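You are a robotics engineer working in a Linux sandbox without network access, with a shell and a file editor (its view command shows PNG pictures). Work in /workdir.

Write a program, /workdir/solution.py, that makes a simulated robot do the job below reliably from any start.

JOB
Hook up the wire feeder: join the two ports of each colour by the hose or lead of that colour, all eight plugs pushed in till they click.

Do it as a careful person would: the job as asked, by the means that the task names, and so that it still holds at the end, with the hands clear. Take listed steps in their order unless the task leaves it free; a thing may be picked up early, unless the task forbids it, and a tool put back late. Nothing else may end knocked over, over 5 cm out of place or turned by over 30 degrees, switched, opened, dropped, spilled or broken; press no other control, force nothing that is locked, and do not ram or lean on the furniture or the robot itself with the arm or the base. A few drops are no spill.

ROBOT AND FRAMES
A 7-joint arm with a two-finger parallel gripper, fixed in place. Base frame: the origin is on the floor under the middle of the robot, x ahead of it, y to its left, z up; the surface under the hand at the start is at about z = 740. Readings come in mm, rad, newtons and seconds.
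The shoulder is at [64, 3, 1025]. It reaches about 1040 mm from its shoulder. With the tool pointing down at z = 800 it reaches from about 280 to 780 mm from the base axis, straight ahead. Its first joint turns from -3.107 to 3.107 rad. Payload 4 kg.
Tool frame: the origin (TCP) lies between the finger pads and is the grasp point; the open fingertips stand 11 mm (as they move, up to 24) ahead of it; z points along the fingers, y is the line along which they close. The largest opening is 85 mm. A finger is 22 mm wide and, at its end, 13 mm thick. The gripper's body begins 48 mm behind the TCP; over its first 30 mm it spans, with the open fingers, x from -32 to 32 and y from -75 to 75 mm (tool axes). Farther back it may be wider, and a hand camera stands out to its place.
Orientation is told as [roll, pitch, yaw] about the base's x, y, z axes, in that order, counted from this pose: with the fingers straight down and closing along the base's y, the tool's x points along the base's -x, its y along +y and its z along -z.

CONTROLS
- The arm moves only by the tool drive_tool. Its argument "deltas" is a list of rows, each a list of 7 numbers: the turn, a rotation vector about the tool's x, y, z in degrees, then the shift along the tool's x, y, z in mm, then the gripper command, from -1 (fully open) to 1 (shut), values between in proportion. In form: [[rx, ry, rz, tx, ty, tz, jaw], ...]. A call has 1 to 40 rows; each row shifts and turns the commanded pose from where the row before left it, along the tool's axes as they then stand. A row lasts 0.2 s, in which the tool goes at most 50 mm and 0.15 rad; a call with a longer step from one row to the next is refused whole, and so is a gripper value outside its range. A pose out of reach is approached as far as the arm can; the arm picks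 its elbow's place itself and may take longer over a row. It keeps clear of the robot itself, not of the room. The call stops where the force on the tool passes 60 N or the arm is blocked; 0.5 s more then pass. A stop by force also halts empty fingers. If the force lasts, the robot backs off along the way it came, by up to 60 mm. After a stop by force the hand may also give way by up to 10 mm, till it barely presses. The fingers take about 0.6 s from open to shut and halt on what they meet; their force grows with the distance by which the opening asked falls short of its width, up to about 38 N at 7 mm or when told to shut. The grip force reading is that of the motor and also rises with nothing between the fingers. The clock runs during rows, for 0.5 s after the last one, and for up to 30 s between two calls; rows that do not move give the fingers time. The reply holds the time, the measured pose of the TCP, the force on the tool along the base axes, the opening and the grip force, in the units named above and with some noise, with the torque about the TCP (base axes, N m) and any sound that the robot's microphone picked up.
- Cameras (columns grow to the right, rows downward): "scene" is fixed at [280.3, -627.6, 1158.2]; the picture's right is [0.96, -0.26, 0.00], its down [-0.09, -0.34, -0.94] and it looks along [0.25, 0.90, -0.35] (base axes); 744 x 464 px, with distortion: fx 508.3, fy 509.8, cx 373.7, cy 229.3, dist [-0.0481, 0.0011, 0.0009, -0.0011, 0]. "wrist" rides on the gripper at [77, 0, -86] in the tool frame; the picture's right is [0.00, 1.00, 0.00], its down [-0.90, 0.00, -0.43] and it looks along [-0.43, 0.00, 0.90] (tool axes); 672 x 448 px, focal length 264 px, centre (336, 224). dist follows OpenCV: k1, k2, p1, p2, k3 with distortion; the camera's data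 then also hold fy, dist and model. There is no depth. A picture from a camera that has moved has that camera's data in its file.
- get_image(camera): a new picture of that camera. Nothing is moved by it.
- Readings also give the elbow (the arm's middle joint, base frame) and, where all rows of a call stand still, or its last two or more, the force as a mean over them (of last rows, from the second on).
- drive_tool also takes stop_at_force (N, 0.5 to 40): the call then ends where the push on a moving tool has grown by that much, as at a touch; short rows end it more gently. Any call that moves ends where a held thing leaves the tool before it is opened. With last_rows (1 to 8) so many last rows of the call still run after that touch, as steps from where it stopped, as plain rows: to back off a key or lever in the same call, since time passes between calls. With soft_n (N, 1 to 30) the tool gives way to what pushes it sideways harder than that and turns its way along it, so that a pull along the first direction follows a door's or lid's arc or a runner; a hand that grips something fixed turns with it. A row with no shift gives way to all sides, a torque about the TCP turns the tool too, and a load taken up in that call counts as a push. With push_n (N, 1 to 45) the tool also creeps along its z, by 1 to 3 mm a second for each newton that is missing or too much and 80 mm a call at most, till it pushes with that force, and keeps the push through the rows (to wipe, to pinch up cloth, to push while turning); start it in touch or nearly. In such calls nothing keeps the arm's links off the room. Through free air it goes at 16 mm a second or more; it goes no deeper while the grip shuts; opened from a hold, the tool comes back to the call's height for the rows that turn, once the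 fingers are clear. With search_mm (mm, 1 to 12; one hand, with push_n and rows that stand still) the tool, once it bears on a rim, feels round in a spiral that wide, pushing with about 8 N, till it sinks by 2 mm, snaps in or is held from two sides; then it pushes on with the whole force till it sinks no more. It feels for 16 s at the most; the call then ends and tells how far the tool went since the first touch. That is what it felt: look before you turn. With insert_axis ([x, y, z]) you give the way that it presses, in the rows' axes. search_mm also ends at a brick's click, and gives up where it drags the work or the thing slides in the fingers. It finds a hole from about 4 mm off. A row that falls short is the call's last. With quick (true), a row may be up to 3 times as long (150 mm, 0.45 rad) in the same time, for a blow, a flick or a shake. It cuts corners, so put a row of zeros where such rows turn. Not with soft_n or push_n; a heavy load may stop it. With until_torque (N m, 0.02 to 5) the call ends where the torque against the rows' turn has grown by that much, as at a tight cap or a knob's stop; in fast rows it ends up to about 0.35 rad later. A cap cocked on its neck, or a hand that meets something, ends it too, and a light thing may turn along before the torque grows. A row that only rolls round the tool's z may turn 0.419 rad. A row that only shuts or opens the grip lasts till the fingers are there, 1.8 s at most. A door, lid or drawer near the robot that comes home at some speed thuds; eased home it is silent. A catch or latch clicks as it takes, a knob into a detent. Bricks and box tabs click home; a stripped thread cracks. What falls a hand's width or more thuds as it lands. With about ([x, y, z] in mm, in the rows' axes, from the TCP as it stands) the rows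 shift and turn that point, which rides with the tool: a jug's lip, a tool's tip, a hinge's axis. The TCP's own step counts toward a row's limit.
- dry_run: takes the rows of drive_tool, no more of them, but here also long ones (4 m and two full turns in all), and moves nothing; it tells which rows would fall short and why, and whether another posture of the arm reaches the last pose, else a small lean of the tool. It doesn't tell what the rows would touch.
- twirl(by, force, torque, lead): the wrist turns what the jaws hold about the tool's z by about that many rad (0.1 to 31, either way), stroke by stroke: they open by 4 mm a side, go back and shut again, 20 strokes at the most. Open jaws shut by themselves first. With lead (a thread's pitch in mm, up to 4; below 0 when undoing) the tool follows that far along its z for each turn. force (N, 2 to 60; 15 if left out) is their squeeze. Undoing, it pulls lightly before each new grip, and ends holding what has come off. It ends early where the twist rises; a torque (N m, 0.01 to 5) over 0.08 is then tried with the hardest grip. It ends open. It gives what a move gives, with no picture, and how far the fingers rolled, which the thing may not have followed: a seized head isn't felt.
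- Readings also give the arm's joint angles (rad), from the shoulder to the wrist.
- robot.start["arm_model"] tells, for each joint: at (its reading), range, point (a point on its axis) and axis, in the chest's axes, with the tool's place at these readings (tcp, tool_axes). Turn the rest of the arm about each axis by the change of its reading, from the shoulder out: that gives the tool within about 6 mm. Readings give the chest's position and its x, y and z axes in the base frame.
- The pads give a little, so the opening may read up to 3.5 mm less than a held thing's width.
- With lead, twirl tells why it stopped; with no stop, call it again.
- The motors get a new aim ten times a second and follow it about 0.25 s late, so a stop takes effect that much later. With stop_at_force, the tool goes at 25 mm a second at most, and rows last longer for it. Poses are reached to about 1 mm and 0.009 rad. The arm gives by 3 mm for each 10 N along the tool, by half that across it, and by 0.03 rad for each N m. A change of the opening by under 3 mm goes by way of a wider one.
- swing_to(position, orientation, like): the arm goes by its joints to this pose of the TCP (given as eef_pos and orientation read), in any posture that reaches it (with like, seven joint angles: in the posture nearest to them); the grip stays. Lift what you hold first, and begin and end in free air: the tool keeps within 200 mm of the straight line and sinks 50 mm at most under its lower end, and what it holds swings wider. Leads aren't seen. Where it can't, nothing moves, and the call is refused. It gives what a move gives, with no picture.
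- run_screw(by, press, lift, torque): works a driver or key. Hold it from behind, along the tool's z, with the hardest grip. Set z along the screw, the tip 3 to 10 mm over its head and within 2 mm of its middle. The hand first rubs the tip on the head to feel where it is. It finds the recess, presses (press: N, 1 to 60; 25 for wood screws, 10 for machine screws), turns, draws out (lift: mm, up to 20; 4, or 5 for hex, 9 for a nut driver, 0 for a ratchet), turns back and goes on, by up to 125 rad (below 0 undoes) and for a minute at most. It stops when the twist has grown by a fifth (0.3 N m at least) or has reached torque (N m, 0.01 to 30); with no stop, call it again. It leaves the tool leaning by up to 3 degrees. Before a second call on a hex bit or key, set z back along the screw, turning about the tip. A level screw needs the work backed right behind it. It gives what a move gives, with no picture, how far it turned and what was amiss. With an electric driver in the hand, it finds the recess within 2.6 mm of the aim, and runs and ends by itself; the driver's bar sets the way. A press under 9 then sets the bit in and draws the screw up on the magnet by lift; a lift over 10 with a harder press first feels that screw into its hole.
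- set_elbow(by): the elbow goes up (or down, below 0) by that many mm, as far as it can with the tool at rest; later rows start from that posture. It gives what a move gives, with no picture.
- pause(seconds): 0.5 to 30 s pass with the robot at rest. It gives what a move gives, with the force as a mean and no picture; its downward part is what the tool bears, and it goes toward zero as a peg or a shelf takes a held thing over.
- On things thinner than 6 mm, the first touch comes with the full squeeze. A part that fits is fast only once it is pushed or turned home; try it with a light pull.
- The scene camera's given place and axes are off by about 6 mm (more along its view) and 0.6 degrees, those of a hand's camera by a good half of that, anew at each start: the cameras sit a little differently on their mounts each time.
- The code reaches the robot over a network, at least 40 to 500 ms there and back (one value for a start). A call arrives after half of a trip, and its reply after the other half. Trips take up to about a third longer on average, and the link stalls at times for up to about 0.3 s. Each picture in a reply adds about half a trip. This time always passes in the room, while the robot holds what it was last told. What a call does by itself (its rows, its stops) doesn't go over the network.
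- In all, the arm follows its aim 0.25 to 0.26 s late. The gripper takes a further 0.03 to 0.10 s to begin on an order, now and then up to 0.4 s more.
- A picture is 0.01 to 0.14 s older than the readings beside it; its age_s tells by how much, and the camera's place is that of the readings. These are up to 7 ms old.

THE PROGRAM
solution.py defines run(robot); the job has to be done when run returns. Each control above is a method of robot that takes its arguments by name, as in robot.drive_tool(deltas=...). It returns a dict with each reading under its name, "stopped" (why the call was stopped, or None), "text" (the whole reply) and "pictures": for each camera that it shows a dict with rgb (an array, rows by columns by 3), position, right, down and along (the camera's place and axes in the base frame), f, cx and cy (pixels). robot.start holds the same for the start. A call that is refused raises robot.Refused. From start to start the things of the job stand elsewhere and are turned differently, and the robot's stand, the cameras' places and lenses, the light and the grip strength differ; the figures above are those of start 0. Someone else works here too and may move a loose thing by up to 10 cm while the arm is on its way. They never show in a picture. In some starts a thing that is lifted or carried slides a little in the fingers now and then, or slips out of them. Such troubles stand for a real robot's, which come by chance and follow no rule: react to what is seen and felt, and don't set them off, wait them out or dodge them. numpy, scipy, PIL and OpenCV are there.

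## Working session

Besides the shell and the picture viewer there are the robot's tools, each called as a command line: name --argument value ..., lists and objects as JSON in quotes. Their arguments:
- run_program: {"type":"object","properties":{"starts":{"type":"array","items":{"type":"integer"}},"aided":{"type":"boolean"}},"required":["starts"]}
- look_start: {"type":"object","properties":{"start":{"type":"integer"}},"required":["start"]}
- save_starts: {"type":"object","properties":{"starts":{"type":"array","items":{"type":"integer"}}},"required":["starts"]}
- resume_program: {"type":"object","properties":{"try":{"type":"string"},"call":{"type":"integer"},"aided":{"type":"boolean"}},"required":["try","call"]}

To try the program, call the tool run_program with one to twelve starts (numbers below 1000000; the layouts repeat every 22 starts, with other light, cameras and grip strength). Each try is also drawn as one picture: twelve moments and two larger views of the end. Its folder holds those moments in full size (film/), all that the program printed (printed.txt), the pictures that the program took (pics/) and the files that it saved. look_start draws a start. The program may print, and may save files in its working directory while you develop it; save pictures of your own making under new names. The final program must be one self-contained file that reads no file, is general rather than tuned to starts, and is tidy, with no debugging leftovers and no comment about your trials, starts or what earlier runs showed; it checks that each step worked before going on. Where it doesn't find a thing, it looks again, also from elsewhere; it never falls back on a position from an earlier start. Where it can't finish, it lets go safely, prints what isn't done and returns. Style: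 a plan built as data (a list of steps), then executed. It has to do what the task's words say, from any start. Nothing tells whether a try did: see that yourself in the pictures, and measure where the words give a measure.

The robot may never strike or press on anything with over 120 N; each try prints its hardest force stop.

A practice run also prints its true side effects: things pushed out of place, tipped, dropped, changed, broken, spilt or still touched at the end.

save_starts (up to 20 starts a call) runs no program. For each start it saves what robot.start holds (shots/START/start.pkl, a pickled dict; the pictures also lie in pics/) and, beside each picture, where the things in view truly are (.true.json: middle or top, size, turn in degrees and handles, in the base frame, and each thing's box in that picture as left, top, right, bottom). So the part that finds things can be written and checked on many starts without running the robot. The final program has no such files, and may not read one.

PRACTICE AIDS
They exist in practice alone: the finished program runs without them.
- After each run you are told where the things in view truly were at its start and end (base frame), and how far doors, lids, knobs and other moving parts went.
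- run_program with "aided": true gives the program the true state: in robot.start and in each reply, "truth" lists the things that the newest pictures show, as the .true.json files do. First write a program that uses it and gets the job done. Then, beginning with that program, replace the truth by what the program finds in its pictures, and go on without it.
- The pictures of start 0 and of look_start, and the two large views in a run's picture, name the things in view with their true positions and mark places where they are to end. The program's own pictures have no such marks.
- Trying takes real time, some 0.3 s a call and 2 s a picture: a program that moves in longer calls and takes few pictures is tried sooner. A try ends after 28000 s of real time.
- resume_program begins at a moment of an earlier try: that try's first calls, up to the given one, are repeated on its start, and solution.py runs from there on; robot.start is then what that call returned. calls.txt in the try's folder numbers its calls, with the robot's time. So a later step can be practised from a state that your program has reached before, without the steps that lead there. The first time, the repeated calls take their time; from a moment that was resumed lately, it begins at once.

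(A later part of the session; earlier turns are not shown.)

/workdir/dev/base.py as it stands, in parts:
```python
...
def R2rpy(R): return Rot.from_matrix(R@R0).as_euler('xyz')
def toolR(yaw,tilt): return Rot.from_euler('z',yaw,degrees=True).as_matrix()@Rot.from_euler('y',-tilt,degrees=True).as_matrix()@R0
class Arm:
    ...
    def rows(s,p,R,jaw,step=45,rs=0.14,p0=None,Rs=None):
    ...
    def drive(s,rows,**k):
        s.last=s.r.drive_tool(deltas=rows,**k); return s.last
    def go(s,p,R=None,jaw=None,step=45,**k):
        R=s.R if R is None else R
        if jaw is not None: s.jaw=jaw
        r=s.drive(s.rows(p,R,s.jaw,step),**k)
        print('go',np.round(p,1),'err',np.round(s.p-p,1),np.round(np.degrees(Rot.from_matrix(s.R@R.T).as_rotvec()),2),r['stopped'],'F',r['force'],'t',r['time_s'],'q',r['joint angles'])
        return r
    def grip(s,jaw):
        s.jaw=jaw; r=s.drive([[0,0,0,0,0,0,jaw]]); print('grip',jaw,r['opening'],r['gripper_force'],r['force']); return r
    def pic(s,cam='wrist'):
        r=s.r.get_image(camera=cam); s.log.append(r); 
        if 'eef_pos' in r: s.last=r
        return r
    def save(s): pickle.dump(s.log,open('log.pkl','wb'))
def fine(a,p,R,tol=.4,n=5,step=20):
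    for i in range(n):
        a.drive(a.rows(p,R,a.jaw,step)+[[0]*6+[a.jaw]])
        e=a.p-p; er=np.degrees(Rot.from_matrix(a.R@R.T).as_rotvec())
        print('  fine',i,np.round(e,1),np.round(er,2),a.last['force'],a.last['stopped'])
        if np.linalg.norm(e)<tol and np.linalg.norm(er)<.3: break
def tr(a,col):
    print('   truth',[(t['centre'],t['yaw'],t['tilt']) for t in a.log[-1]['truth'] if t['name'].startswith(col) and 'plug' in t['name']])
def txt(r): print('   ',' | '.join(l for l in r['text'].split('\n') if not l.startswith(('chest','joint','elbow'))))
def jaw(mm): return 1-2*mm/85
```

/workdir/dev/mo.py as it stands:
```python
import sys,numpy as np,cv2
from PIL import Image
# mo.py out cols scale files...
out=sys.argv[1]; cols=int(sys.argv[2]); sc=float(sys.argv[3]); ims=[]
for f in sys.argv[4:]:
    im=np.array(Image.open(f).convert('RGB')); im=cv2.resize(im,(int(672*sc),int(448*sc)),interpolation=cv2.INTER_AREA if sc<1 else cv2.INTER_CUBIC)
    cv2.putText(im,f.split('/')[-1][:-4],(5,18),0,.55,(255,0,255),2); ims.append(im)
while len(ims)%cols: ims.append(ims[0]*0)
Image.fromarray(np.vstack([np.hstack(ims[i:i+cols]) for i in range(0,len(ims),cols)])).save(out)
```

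```bash
cd /workdir; D=$(ls -d runs/*/ | tail -1); cat ${D}printed.txt | cut -c1-420; ls $D/pics/*.png; python3 dev/mo.py v/a.png 3 .8 $(ls $D/pics/*.png | tail -n +4)
```

```text
go [ 420  100 1100] err [-0.1 -0.8 -0.5] [-0.28 -0.2  -0.16] None F [0.5, 0.2, 0.0] t 1.4 q [2.19, -0.504, 1.285, 1.707, 0.63, 1.485, 2.199]
go [ 555.4 -111.3  824.8] err [ 2.5 -1.2  0.6] [-0.17 -0.15  0.01] None F [-0.1, 0.2, 0.1] t 17.9 q [-0.417, 0.744, -0.473, 1.658, -2.482, -0.859, -1.733]
  fine 0 [-1.8 -1.4  2.3] [-0.22  0.07  0.09] [0.5, -0.4, 0.8] None
  fine 1 [0.5 0.4 0. ] [ 0.36 -0.15  0.15] [0.1, 0.4, -0.1] None
  fine 2 [-0.6  0.4 -1. ] [-0.19 -0.04  0.11] [0.0, -0.6, 0.1] None
  fine 3 [0.5 0.1 0. ] [-0.19 -0.04 -0.41] [0.0, 0.1, -0.1] None
  fine 4 [-0.1  0.9 -1. ] [0.41 0.39 0.06] [-0.2, 0.5, 0.4] None
40.5
    time_s: 25.2 | eef_pos: [555.0, -112.1, 764.0] | orientation: [-0.002, -0.176, -1.342] | force: [-0.1, 0.4, 1.0] | ft_torque: [0.0, 0.01, 0.02] | opening: 40.5 | gripper_force: 0.2 | stopped in row 4: the force on the tool changed by as much as was asked; the commanded pose now lies on the row's line, as far along as the tool got
    time_s: 26.0 | eef_pos: [555.4, -111.1, 767.8] | orientation: [-0.002, -0.176, -1.342] | force: [-0.7, 0.0, 0.6] | ft_torque: [-0.02, -0.03, 0.0] | opening: 40.5 | gripper_force: 0.0
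grip 1 17.9 37.2 [0.4, -0.2, -1.1]
    time_s: 27.2 | eef_pos: [555.3, -111.2, 767.8] | orientation: [-0.002, -0.176, -1.342] | force: [0.4, -0.2, -1.1] | mean force: [-0.12, -0.24, 0.09] | ft_torque: [0.0, 0.04, 0.02] | opening: 17.9 | gripper_force: 37.2
   truth [([483.0, 203.0, 749.0], 13.0, 90), ([556.0, -114.0, 749.0], -167.0, 90)]
go [ 555.3 -111.2  827.8] err [ 0.2 -0.5 -1.3] [ 0.03 -0.11 -0.09] None F [0.8, -0.1, -0.6] t 28.5 q [-0.414, 0.737, -0.468, 1.663, -2.491, -0.857, -1.73]
   truth [([485.0, 195.0, 749.0], 13.0, 89), ([556.0, -114.0, 808.0], -167.0, 90)]
go [560  39 860] err [-1.3  0.   4. ] [ 0.28 -0.2   0.22] None F [-1.1, -0.4, -0.3] t 31.2 q [-0.471, 0.731, -0.883, 1.766, -2.323, -0.841, -0.773]
   truth [([422.0, 238.0, 749.0], -1.0, 88), ([562.0, 40.0, 845.0], -90.0, 90)]
  fine 0 [-0.5  0.2 -3.2] [-0.11  0.2  -0.31] [0.3, -0.3, -1.3] None
  fine 1 [-0.6 -0.2  1.1] [-0.11  0.2   0.09] [0.3, -0.4, -0.9] None
  fine 2 [ 1.6  1.3 -0.5] [-0.22 -0.37  0.19] [0.5, -1.0, 0.0] None
  fine 3 [ 0.3 -0.7 -0.6] [-0.11  0.09  0.09] [0.3, 0.7, -0.3] None
  fine 4 [-0.6 -0.5  0.3] [ 0.39 -0.03 -0.33] [-0.3, -0.1, -0.5] None
   truth [([419.0, 240.0, 749.0], 5.0, 90), ([599.0, 39.0, 777.0], -91.0, 90)]
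    time_s: 37.9 | eef_pos: [602.2, 38.5, 795.7] | orientation: [0.007, -0.175, -0.007] | force: [-0.9, -0.3, -1.5] | ft_torque: [0.01, -0.01, 0.01] | opening: 17.9 | gripper_force: 37.4
    time_s: 38.7 | eef_pos: [607.9, 39.2, 796.0] | orientation: [0.007, -0.175, -0.007] | force: [0.0, -1.5, -0.4] | ft_torque: [0.04, 0.07, 0.05] | opening: 17.9 | gripper_force: 38.0
    time_s: 39.5 | eef_pos: [612.3, 39.4, 796.2] | orientation: [0.007, -0.175, -0.007] | force: [0.2, -0.6, -0.1] | ft_torque: [-0.02, 0.01, -0.01] | opening: 17.9 | gripper_force: 37.5
    time_s: 40.2 | eef_pos: [617.1, 39.5, 796.2] | orientation: [0.007, -0.175, -0.007] | force: [0.3, 0.3, -0.4] | ft_torque: [0.0, -0.04, -0.01] | opening: 17.9 | gripper_force: 37.4
    time_s: 41.0 | eef_pos: [619.7, 39.5, 795.4] | orientation: [0.007, -0.173, -0.007] | force: [-2.0, -1.3, -0.3] | ft_torque: [-0.01, 0.05, 0.0] | opening: 17.9 | gripper_force: 38.0
    time_s: 42.1 | eef_pos: [619.8, 39.8, 795.9] | orientation: [0.004, -0.169, -0.007] | force: [-1.5, 1.1, -0.8] | ft_torque: [0.03, 0.01, -0.01] | opening: 17.9 | gripper_force: 38.4 | stopped in row 1: the force on the tool changed by as much as was asked; the commanded pose now lies on the row's line, as far along as the tool got
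   truth [([415.0, 240.0, 749.0], 19.0, 90), ([623.0, 40.0, 777.0], -91.0, 90)]
    time_s: 46.8 | eef_pos: [635.0, 40.3, 799.4] | orientation: [0.0, -0.147, -0.002] | force: [-2.0, 0.5, -0.6] | mean force: [-7.41, -0.38, 0.68] | ft_torque: [0.01, -0.03, 0.03] | opening: 17.9 | gripper_force: 37.8 | the tool went since the first touch: [15.0, 0.6, 3.3] | heard: snap | stopped in row 3: it sank and bears again, or is held from two sides; the commanded pose is now the measured one
   truth [([416.0, 236.0, 749.0], 25.0, 90), ([637.0, 40.0, 781.0], -90.0, 88)]
runs/006_start0//pics/000_scene.png
runs/006_start0//pics/000_wrist.png
runs/006_start0//pics/004_wrist.png
runs/006_start0//pics/012_wrist.png
runs/006_start0//pics/015_wrist.png
runs/006_start0//pics/018_wrist.png
runs/006_start0//pics/020_wrist.png
runs/006_start0//pics/022_wrist.png
runs/006_start0//pics/023_scene.png
runs/006_start0//pics/030_wrist.png
runs/006_start0//pics/031_scene.png
runs/006_start0//pics/039_wrist.png
runs/006_start0//pics/041_wrist.png
runs/006_start0//pics/042_scene.png
```

View /workdir/v/a.png

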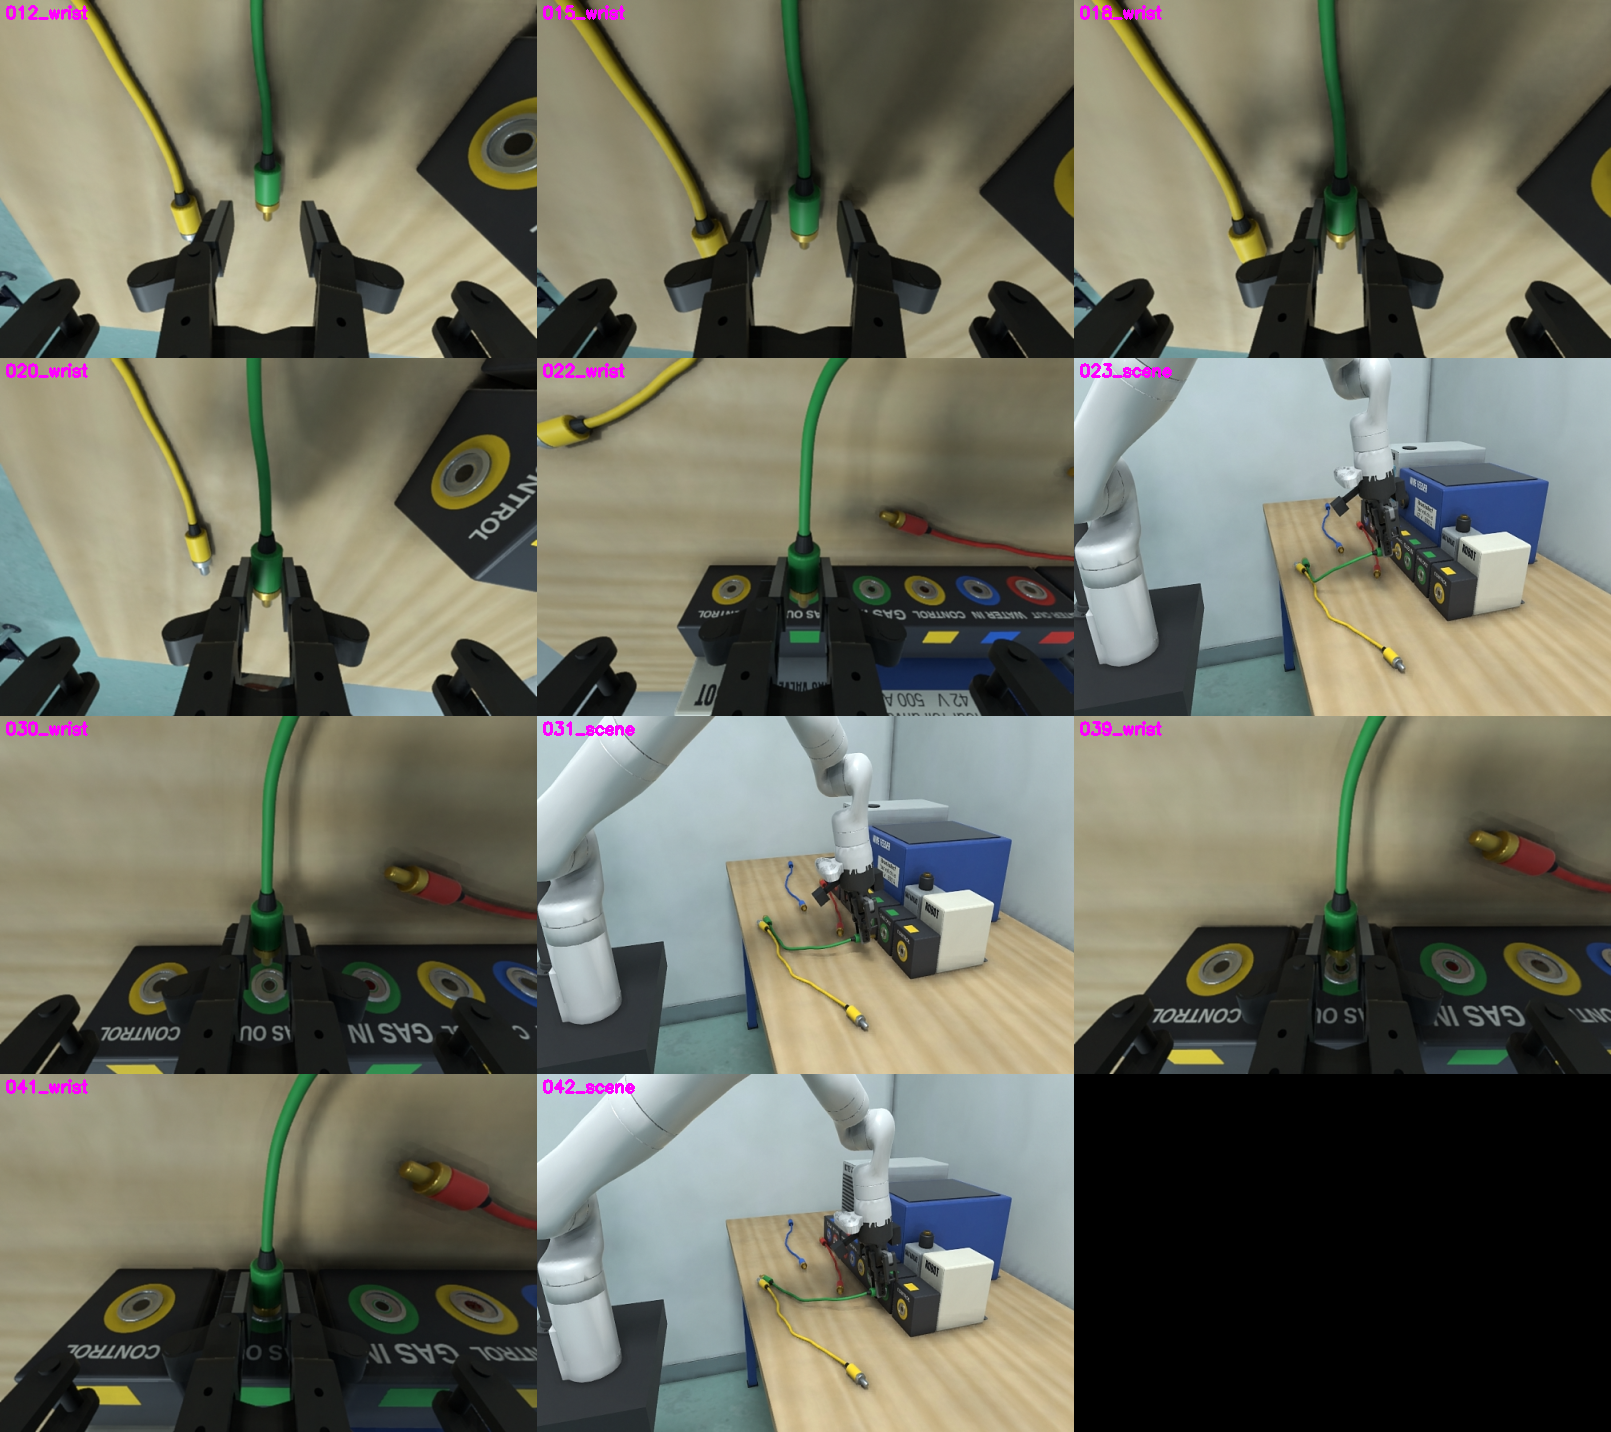

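```bash
cd /workdir; cat > dev/e4.py <<'E'
PORT=dict(y0=-38,g0=40,g1=113,y1=171,b0=229,r0=287,r1=363,b1=421)
def plugs(a,col):
    a.pic('scene'); T=[t for t in a.log[-1]['truth'] if t['name'].startswith(col) and 'plug' in t['name']]
    print('  ',col,[(t['centre'],t['yaw']+90,t['tilt']) for t in T]); return T
def turn(a,p,y0,y1,step=30):
    p0=a.p; n=int(abs(y1-y0)//60+1); rows=[]; pp=p0; RR=a.R
    for i in range(1,n+1):
        q=p0+(np.array(p)-p0)*i/n; R=toolR(y0+(y1-y0)*i/n,10); rows+=a.rows(q,R,a.jaw,step,p0=pp,Rs=RR); pp=q; RR=R
    r=a.drive(rows); print('turn',np.round(a.p-p,1),r['stopped'],r['force'],r['ft_torque'],r['joint angles'])
def one(a,col,near,port,unwrap=0):
    robot=a.r
    T=plugs(a,col); T=[t for t in T if t['centre'][2]<775 or t['centre'][0]<630]
    t=min(T,key=lambda t:np.linalg.norm(np.array(t['centre'][:2])-near))
    c=np.array(t['centre']); yaw=t['yaw']+90; yaw=(yaw-unwrap+180)%360-180+unwrap
    R=toolR(yaw,10); g=c-19*R[:,2]; a.jaw=jaw(32)
    turn(a,[g[0],g[1],900],0,yaw)
    a.go(g+[0,0,30],R); fine(a,g+[0,0,15],R,tol=1,n=2); a.pic()
    r=a.drive(a.rows(g+[0,0,-8],R,a.jaw,10),stop_at_force=3); txt(r)
    r=a.drive([[0,0,0,0,0,-3,a.jaw]]); a.grip(1)
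    off=a.R.T@(c-a.p); print('  off',off)
    a.go(a.p+[0,0,80],step=20)
    R=toolR(0,10); P=np.array([637,PORT[port],781.])-R@off
    turn(a,P+[-50,0,50],yaw,0); plugs(a,col)
    a.go(P+[-25,0,0],R,step=20); fine(a,P+[-21,0,0],R,tol=.8,n=2); a.pic(); tr(a,col)
    r=a.drive(a.rows(a.p+[26,0,0],a.R,a.jaw,5),stop_at_force=20); txt(r)
    if 'snap' not in r['text']:
        r=a.drive([[0]*6+[1]]*3,push_n=20,search_mm=4,insert_axis=[float(x) for x in a.R.T@[1,0,0]]); txt(r)
    r=a.drive(a.rows(a.p+[-4,0,0],a.R,a.jaw,2),stop_at_force=6); txt(r)
    a.grip(jaw(32)); a.go(a.p+[-10,0,100]); a.pic(); tr(a,col)
def run(robot):
    a=Arm(robot)
    a.go([420,100,1100],toolR(0,10))
    a.last=robot.swing_to(position=[420,100,1100],orientation=[float(x) for x in R2rpy(toolR(0,10))],like=[-0.35,0.4,-1.0,1.6,-2.5,-1.2,-1.0])
    try:
        one(a,'yellow',(413,216),'y1')
        one(a,'yellow',(413,-216),'y0')
        one(a,'blue',(533,305),'b0')
        one(a,'blue',(533,605),'b1',90)
        one(a,'green',(556,-114),'g0')
        one(a,'green',(456,214),'g1',90)
    finally:
        a.save()
E
cat dev/base.py dev/e4.py > solution.py
```

```text
(no output)
```

run_program --starts '[0]' --aided true

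```text
start 0: the program ran to its end; ended at 202 s after 129 calls; force stops 1, the hardest at 78 N; side effects: none; picture: runs/007_start0/film.png
truly, at the start (base frame, mm): red water hose middle [627.0, 301.0, 744.0]; red hose plug middle [643.0, 462.0, 749.0], turned -1.0 degrees; red hose plug middle [585.0, 144.0, 749.0], turned 160.0 degrees; blue water hose middle [542.0, 497.0, 744.0]; blue hose plug middle [587.0, 685.0, 749.0], turned -8.0 degrees; blue hose plug middle [533.0, 305.0, 749.0], turned 177.0 degrees; green gas hose middle [515.0, 43.0, 744.0]; green hose plug middle [483.0, 203.0, 749.0], turned 13.0 degrees; green hose plug middle [556.0, -114.0, 749.0], turned -167.0 degrees; yellow control lead middle [442.0, 26.0, 744.0]; yellow plug middle [413.0, 216.0, 749.0], turned 13.0 degrees; yellow plug middle [503.0, -158.0, 749.0], turned -167.0 degrees
truly, at the end (base frame, mm): red water hose middle [626.0, 304.0, 745.0]; red hose plug middle [643.0, 465.0, 749.0], turned 0.0 degrees; red hose plug middle [580.0, 149.0, 749.0], turned 160.0 degrees; blue water hose middle [553.0, 335.0, 754.0]; blue hose plug middle [625.0, 495.0, 749.0], turned -32.0 degrees; blue hose plug middle [637.0, 229.0, 780.0], turned -90.0 degrees; green gas hose middle [535.0, 79.0, 767.0]; green hose plug middle [610.0, 138.0, 753.0], turned -78.0 degrees; green hose plug middle [637.0, 40.0, 780.0], turned -90.0 degrees; yellow control lead middle [468.0, 123.0, 762.0]; yellow plug middle [636.0, 171.0, 780.0], turned -90.0 degrees; yellow plug middle [432.0, 170.0, 749.0], turned -66.0 degrees
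51, -1.461, 1.428]
go [327.2 101.2 780.7] err [ 1.4 -0.7  1. ] [ 0.18  0.04 -0.1 ] None F [0.3, -0.2, -0.2] t 164.7 q [-0.555, 1.279, -1.496, 2.203, -1.941, -1.293, 1.325]
  fine 0 [1.2 0.1 0.1] [ 0.16 -0.07 -0.22] [0.0, -1.4, -0.6] None
  fine 1 [-0.3 -0.   0.1] [-0.28  0.04 -0.19] [0.1, 0.0, 1.0] None
    time_s: 168.3 | eef_pos: [325.3, 99.7, 742.5] | orientation: [-0.002, -0.176, 2.903] | force: [-0.6, 0.4, -0.4] | ft_torque: [-0.02, -0.02, 0.0] | opening: 31.6 | gripper_force: 0.2 | stops so far: 1, the hardest at 78 N
grip 1 18.1 37.9 [0.1, 0.0, -0.4]
  off [ 0.58680493 -0.56632249 13.60679752]
go [325.6 101.  825.5] err [ 3.4 -1.3  1.6] [0. 0. 0.] None F [0.9, -0.1, -1.8] t 171.4 q [-0.581, 1.201, -1.599, 2.166, -2.07, -1.349, 1.377]
turn [-1.9  1.2 -2.3] None [-0.3, -0.4, -0.2] [0.06, -0.03, 0.0] [-0.297, 0.862, -0.93, 1.656, -2.185, -0.934, -0.984]
   green [([586.0, 115.0, 830.0], 1.0, 69), ([637.0, 40.0, 780.0], 0.0, 90)]
go [610.2 113.6 794.5] err [-1.   1.9  0.4] [0.11 0.2  0.13] None F [-0.2, 0.3, -0.2] t 177.5 q [-0.251, 0.967, -0.862, 1.59, -2.129, -0.89, -0.983]
  fine 0 [ 1.3 -1.1 -0. ] [ 0.11  0.09 -0.38] [0.5, 0.7, 0.5] None
  fine 1 [-0.5 -0.5 -0. ] [-0.4  0.2  0.1] [-0.3, 0.3, 0.9] None
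   truth [([615.0, 113.0, 782.0], -89.0, 68), ([637.0, 40.0, 780.0], -90.0, 90)]
    time_s: 181.4 | eef_pos: [622.2, 112.7, 793.1] | orientation: [-0.01, -0.164, 0.009] | force: [-2.0, -0.6, -0.4] | ft_torque: [0.02, 0.06, 0.0] | opening: 18.1 | gripper_force: 37.8 | stops so far: 1, the hardest at 78 N | stopped in row 6: the force on the tool changed by as much as was asked; the commanded pose now lies on the row's line, as far along as the tool got
    time_s: 198.6 | eef_pos: [622.1, 112.8, 793.7] | orientation: [-0.005, -0.168, 0.008] | force: [-8.3, 3.4, 0.6] | mean force: [-7.88, 0.43, -0.01] | ft_torque: [0.08, 0.14, 0.06] | opening: 18.1 | gripper_force: 37.3 | the tool went since the first touch: [0.1, 0.4, 0.8] | stops so far: 1, the hardest at 78 N
    time_s: 199.5 | eef_pos: [621.9, 109.7, 794.9] | orientation: [0.011, -0.174, 0.002] | force: [-2.3, 0.2, 0.3] | ft_torque: [0.02, 0.03, 0.01] | opening: 18.1 | gripper_force: 38.2 | stops so far: 1, the hardest at 78 N
grip 0.24705882352941178 32.5 0.1 [0.4, -0.3, 0.5]
go [612.  109.6 895. ] err [-0.3  0.2  1.8] [0. 0. 0.] None F [-1.0, 0.4, -0.6] t 201.8 q [-0.307, 0.827, -0.96, 1.494, -2.307, -1.063, -0.819]
   truth [([610.0, 138.0, 753.0], -78.0, 75), ([637.0, 40.0, 780.0], -90.0, 90)]
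```

```bash
cd /workdir; D=$(ls -d runs/*/ | tail -1); cat ${D}printed.txt | grep -v '^go\|fine' | sed 's/the commanded pose.*//; s/time_s.*eef_pos//; s/opening.*gripper_force//' | cut -c1-260; python3 dev/mo.py v/a.png 4 .6 $(ls $D/pics/*.png | tail -n +3 | head -28)
```

```text
   yellow [([413.0, 216.0, 749.0], 103.0, 90), ([503.0, -158.0, 749.0], -77.0, 90)]
turn [-1.3 -0.8  0. ] None [0.4, 0.3, 0.1] [0.04, 0.01, 0.02] [-0.379, 0.838, -1.346, 1.866, -2.365, -1.065, 0.576]
    : [412.8, 213.5, 765.2] | orientation: [0.002, -0.178, 1.796] | force: [-0.8, 0.4, 0.9] | ft_torque: [-0.01, -0.05, -0.01] | : 0.1 | stopped in row 3: the force on the tool changed by as much as was asked; 
grip 1 18.0 38.1 [-0.5, 0.0, -0.3]
  off [ 1.5831874   0.77416533 19.12339368]
turn [-1.   2.  -0.8] None [-0.2, 1.4, -1.0] [0.01, 0.02, 0.02] [-0.01, 0.759, -0.614, 1.592, -2.457, -0.838, -0.885]
   yellow [([586.0, 172.0, 830.0], 0.0, 90), ([306.0, 138.0, 618.0], 184.0, 13)]
   truth [([616.0, 171.0, 781.0], -89.0, 90), ([292.0, 136.0, 639.0], 84.0, 17)]
    : [634.8, 170.7, 799.2] | orientation: [-0.002, -0.166, 0.011] | force: [-8.8, -1.0, 1.4] | ft_torque: [-0.02, 0.18, 0.02] | : 37.8 | heard: snap
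    : [634.8, 170.7, 799.0] | orientation: [0.0, -0.173, 0.009] | force: [-1.9, -0.4, -3.8] | ft_torque: [0.01, 0.1, 0.06] | : 37.8
grip 0.24705882352941178 31.7 0.0 [-1.0, 1.1, -0.4]
   truth [([636.0, 171.0, 780.0], -89.0, 90), ([293.0, 141.0, 660.0], 79.0, 23)]
   yellow [([636.0, 171.0, 780.0], 1.0, 90), ([293.0, 141.0, 660.0], 169.0, 23)]
turn [-0.   2.4  0.8] None [0.2, -0.7, 0.1] [0.09, 0.03, -0.05] [-0.503, 0.946, -1.658, 2.11, -2.339, -1.302, 1.433]
    : [296.9, 140.5, 672.8] | orientation: [-0.003, -0.171, 2.953] | force: [0.3, 0.2, 1.0] | ft_torque: [-0.02, -0.05, 0.02] | : 0.1 | stopped in row 3: the force on the tool changed by as much as was asked; 
grip 1 18.0 38.2 [0.8, -0.5, 0.5]
  off [-0.23312022  0.11416515 16.69319087]
turn [ 0.7 10.3 -3.9] None [0.3, 12.9, -6.3] [-0.11, 0.05, 0.19] [-0.553, 0.784, -0.799, 1.695, -2.374, -0.801, -0.55]
   yellow [([637.0, 168.0, 781.0], 8.0, 88), ([588.0, -28.0, 827.0], 12.0, 38)]
   truth [([636.0, 167.0, 780.0], -81.0, 89), ([616.0, -39.0, 781.0], -80.0, 38)]
    : [629.2, -37.4, 795.1] | orientation: [-0.002, -0.143, 0.005] | force: [-21.0, 12.9, 3.6] | ft_torque: [-0.11, 0.52, 0.26] | : 37.9
    : [628.6, -27.0, 798.6] | orientation: [0.007, -0.157, -0.016] | force: [-8.4, 3.3, -1.7] | mean force: [-8.43, 6.18, -0.7] | ft_torque: [0.0, 0.28, 0.1] | : 38.1 | the tool went since the first touch: [-0.6, 10.4, 3.5]
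    : [628.2, -26.5, 801.6] | orientation: [0.011, -0.171, -0.016] | force: [-2.6, 3.0, 0.0] | ft_torque: [-0.03, 0.04, 0.12] | : 37.7
grip 0.24705882352941178 32.8 0.3 [-1.2, 1.8, -1.1]
   truth [([636.0, 170.0, 780.0], -88.0, 90), ([553.0, -44.0, 749.0], 55.0, 91)]
   blue [([587.0, 685.0, 749.0], 82.0, 90), ([533.0, 305.0, 749.0], 267.0, 90)]
turn [-0.9  0.2 -3.3] None [0.2, -0.3, -1.0] [0.04, 0.02, 0.0] [0.483, 0.843, -0.361, 1.122, -2.742, -1.361, -2.487]
    : [532.7, 307.7, 764.8] | orientation: [-0.002, -0.171, -1.625] | force: [-0.6, 0.0, 1.5] | ft_torque: [0.0, -0.03, -0.02] | : 0.0 | stopped in row 3: the force on the tool changed by as much as was asked; 
grip 1 18.1 38.0 [0.4, 1.0, 0.4]
  off [-1.06493705  0.06513561 18.64890523]
turn [0.1 1.1 0.8] None [-0.5, -0.4, 0.7] [0.0, -0.01, -0.03] [0.049, 0.84, -0.738, 1.499, -2.346, -0.953, -1.037]
   blue [([610.0, 473.0, 749.0], 48.0, 89), ([587.0, 230.0, 832.0], -1.0, 90)]
   truth [([619.0, 487.0, 749.0], -36.0, 90), ([616.0, 229.0, 780.0], -90.0, 90)]
    : [633.0, 229.2, 798.6] | orientation: [0.002, -0.164, 0.002] | force: [-11.1, -2.8, 4.8] | ft_torque: [-0.06, 0.02, -0.04] | : 37.9 | heard: snap
    : [632.8, 229.2, 798.4] | orientation: [-0.002, -0.171, 0.0] | force: [-4.4, -1.3, 2.6] | ft_torque: [-0.02, 0.04, -0.04] | : 37.8
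grip 0.24705882352941178 31.6 0.0 [0.0, -0.5, -0.3]
   truth [([625.0, 495.0, 749.0], -32.0, 90), ([637.0, 229.0, 780.0], -90.0, 90)]
   blue [([625.0, 495.0, 749.0], 58.0, 90), ([637.0, 229.0, 780.0], 0.0, 90)]
turn [ 2.4 -0.   1.6] None [-0.5, 0.0, -0.3] [0.0, 0.02, 0.03] [0.572, 1.239, -0.942, 0.354, -2.292, -1.511, 0.157]
    : [626.0, 496.6, 811.1] | orientation: [-0.073, -0.202, 0.995] | force: [0.8, -2.0, 2.6] | ft_torque: [-0.05, -0.13, -0.06] | : 1.9 | stops so far: 1, the hardest at 78 N | stopped in row 1: the force on the tool changed by as much as was asked; 
grip 1 0.0 28.7 [-0.4, -0.8, 0.0]
  off [13.47239386 -0.16908056 62.38017326]
turn [ 2.4 -0.7 -1.2] None [-0.6, 0.7, -0.4] [0.02, 0.03, 0.0] [0.449, 1.03, -0.789, 0.913, -2.314, -1.321, -1.089]
   blue [([625.0, 495.0, 749.0], 58.0, 90), ([637.0, 229.0, 780.0], 0.0, 90)]
   truth [([625.0, 495.0, 749.0], -32.0, 90), ([637.0, 229.0, 780.0], -90.0, 90)]
    : [637.2, 421.2, 845.2] | orientation: [0.0, -0.162, 0.003] | force: [-12.8, -3.6, 2.9] | ft_torque: [-0.03, 0.29, -0.07] | : 28.6 | stops so far: 1, the hardest at 78 N
    : [688.3, 415.2, 851.1] | orientation: [0.023, -0.323, -0.007] | force: [-20.4, -3.5, -0.9] | mean force: [-13.75, -2.11, -0.28] | ft_torque: [0.0, -1.39, -0.03] | : 29.0 | the tool went since the first touch: [50.9, -6.0, 5.8] | stops so far: 1, the harde
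    : [691.0, 414.0, 853.6] | orientation: [0.028, -0.35, -0.01] | force: [-3.2, -0.4, -1.1] | ft_torque: [0.17, -0.35, 0.02] | : 29.0 | stops so far: 1, the hardest at 78 N | stopped in row 2: the force on the tool changed by as much as was asked; 
grip 0.24705882352941178 31.9 0.1 [-1.8, -1.6, 0.4]
   truth [([625.0, 495.0, 749.0], -32.0, 90), ([637.0, 229.0, 780.0], -90.0, 90)]
   green [([483.0, 202.0, 749.0], 103.0, 90), ([556.0, -115.0, 749.0], -74.0, 90)]
turn [ 1.5  0.7 -3.7] None [-0.9, -1.1, -0.6] [0.02, 0.01, -0.01] [-0.476, 0.644, -0.569, 1.592, -2.548, -1.016, -1.607]
    : [553.6, -112.0, 764.9] | orientation: [0.002, -0.168, -1.291] | force: [-0.5, 0.1, 1.0] | ft_torque: [0.02, 0.06, 0.01] | : 0.3 | stops so far: 1, the hardest at 78 N | stopped in row 3: the force on the tool changed by as much as was asked; 
grip 1 18.0 38.3 [0.4, -0.7, 0.3]
  off [ 0.23041697  0.72854593 18.83337805]
turn [-0.3 -1.6  0.8] None [1.3, -0.4, 0.2] [0.03, -0.02, -0.01] [-0.456, 0.812, -0.899, 1.688, -2.265, -0.883, -0.785]
   green [([370.0, 210.0, 749.0], 110.0, 90), ([588.0, 38.0, 832.0], -1.0, 90)]
   truth [([326.0, 160.0, 733.0], 61.0, 69), ([617.0, 39.0, 781.0], -91.0, 90)]
    : [633.6, 40.1, 798.6] | orientation: [-0.005, -0.158, 0.007] | force: [-12.2, 0.3, 1.3] | ft_torque: [-0.01, 0.21, 0.01] | : 37.9 | heard: snap | stops so far: 1, the hardest at 78 N
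    : [633.4, 40.1, 798.3] | orientation: [-0.003, -0.168, 0.005] | force: [-3.0, 0.3, -0.7] | ft_torque: [0.04, 0.15, 0.06] | : 38.0 | stops so far: 1, the hardest at 78 N
grip 0.24705882352941178 31.6 0.0 [-0.1, 0.1, 0.7]
   truth [([324.0, 102.0, 732.0], 76.0, 68), ([637.0, 40.0, 780.0], -90.0, 90)]
   green [([324.0, 102.0, 732.0], 166.0, 68), ([637.0, 40.0, 780.0], 0.0, 90)]
turn [1.2 3.6 0.5] None [-0.4, 0.5, 0.2] [-0.05, -0.01, -0.02] [-0.607, 1.089, -1.752, 2.068, -2.251, -1.461, 1.428]
    : [325.3, 99.7, 742.5] | orientation: [-0.002, -0.176, 2.903] | force: [-0.6, 0.4, -0.4] | ft_torque: [-0.02, -0.02, 0.0] | : 0.2 | stops so far: 1, the hardest at 78 N
grip 1 18.1 37.9 [0.1, 0.0, -0.4]
  off [ 0.58680493 -0.56632249 13.60679752]
turn [-1.9  1.2 -2.3] None [-0.3, -0.4, -0.2] [0.06, -0.03, 0.0] [-0.297, 0.862, -0.93, 1.656, -2.185, -0.934, -0.984]
   green [([586.0, 115.0, 830.0], 1.0, 69), ([637.0, 40.0, 780.0], 0.0, 90)]
   truth [([615.0, 113.0, 782.0], -89.0, 68), ([637.0, 40.0, 780.0], -90.0, 90)]
    : [622.2, 112.7, 793.1] | orientation: [-0.01, -0.164, 0.009] | force: [-2.0, -0.6, -0.4] | ft_torque: [0.02, 0.06, 0.0] | : 37.8 | stops so far: 1, the hardest at 78 N | stopped in row 6: the force on the tool changed by as much as was asked; 
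    : [622.1, 112.8, 793.7] | orientation: [-0.005, -0.168, 0.008] | force: [-8.3, 3.4, 0.6] | mean force: [-7.88, 0.43, -0.01] | ft_torque: [0.08, 0.14, 0.06] | : 37.3 | the tool went since the first touch: [0.1, 0.4, 0.8] | stops so far: 1, the hardest at 78
    : [621.9, 109.7, 794.9] | orientation: [0.011, -0.174, 0.002] | force: [-2.3, 0.2, 0.3] | ft_torque: [0.02, 0.03, 0.01] | : 38.2 | stops so far: 1, the hardest at 78 N
grip 0.24705882352941178 32.5 0.1 [0.4, -0.3, 0.5]
   truth [([610.0, 138.0, 753.0], -78.0, 75), ([637.0, 40.0, 780.0], -90.0, 90)]
```

View /workdir/v/a.png

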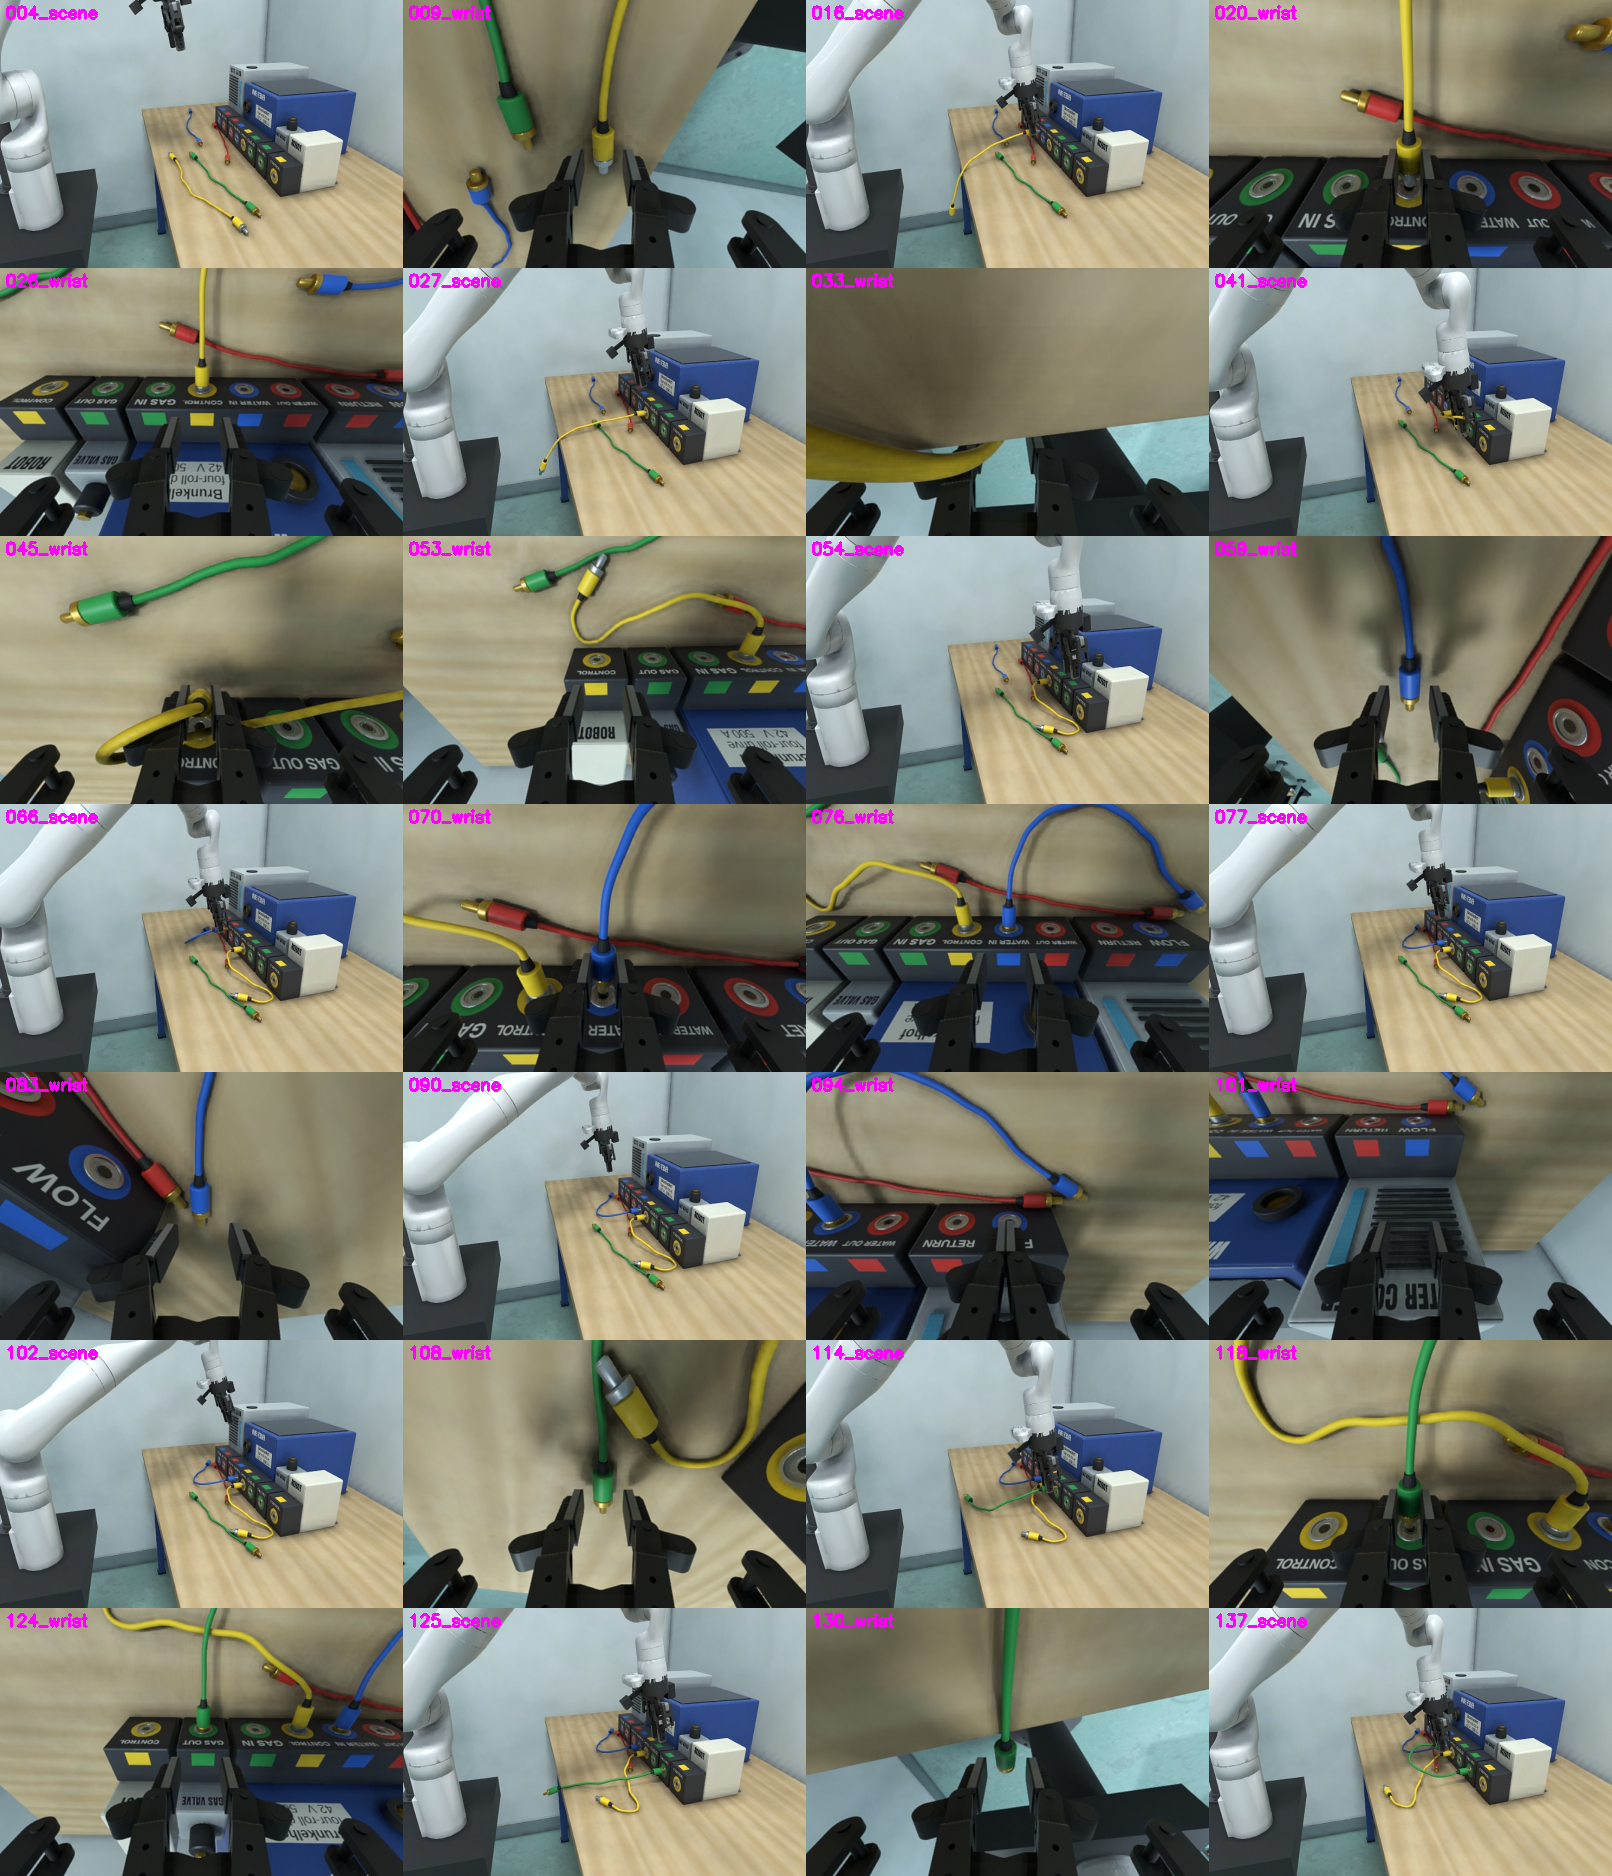

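```bash
cd /workdir; cat > dev/e5.py <<'E'
def run(robot):
    a=Arm(robot)
    a.go([400,150,1110],toolR(0,0))
    a.last=robot.swing_to(position=[400,150,1110],orientation=[float(x) for x in R2rpy(toolR(20,15))],like=[-0.25,0.35,-1.0,1.6,-2.5,-1.2,-1.0])
    a.drive([[0]*6+[-1]]); print(a.last['joint angles'],a.last['time_s'])
    r=a.pic(); r['reading']=a.last
    a.go([450,200,980],toolR(20,15)); a.drive([[0]*6+[-1]]); r=a.pic(); r['reading']=a.last
    a.save()
E
cat dev/base.py dev/e5.py > solution.py
```

```text
(no output)
```

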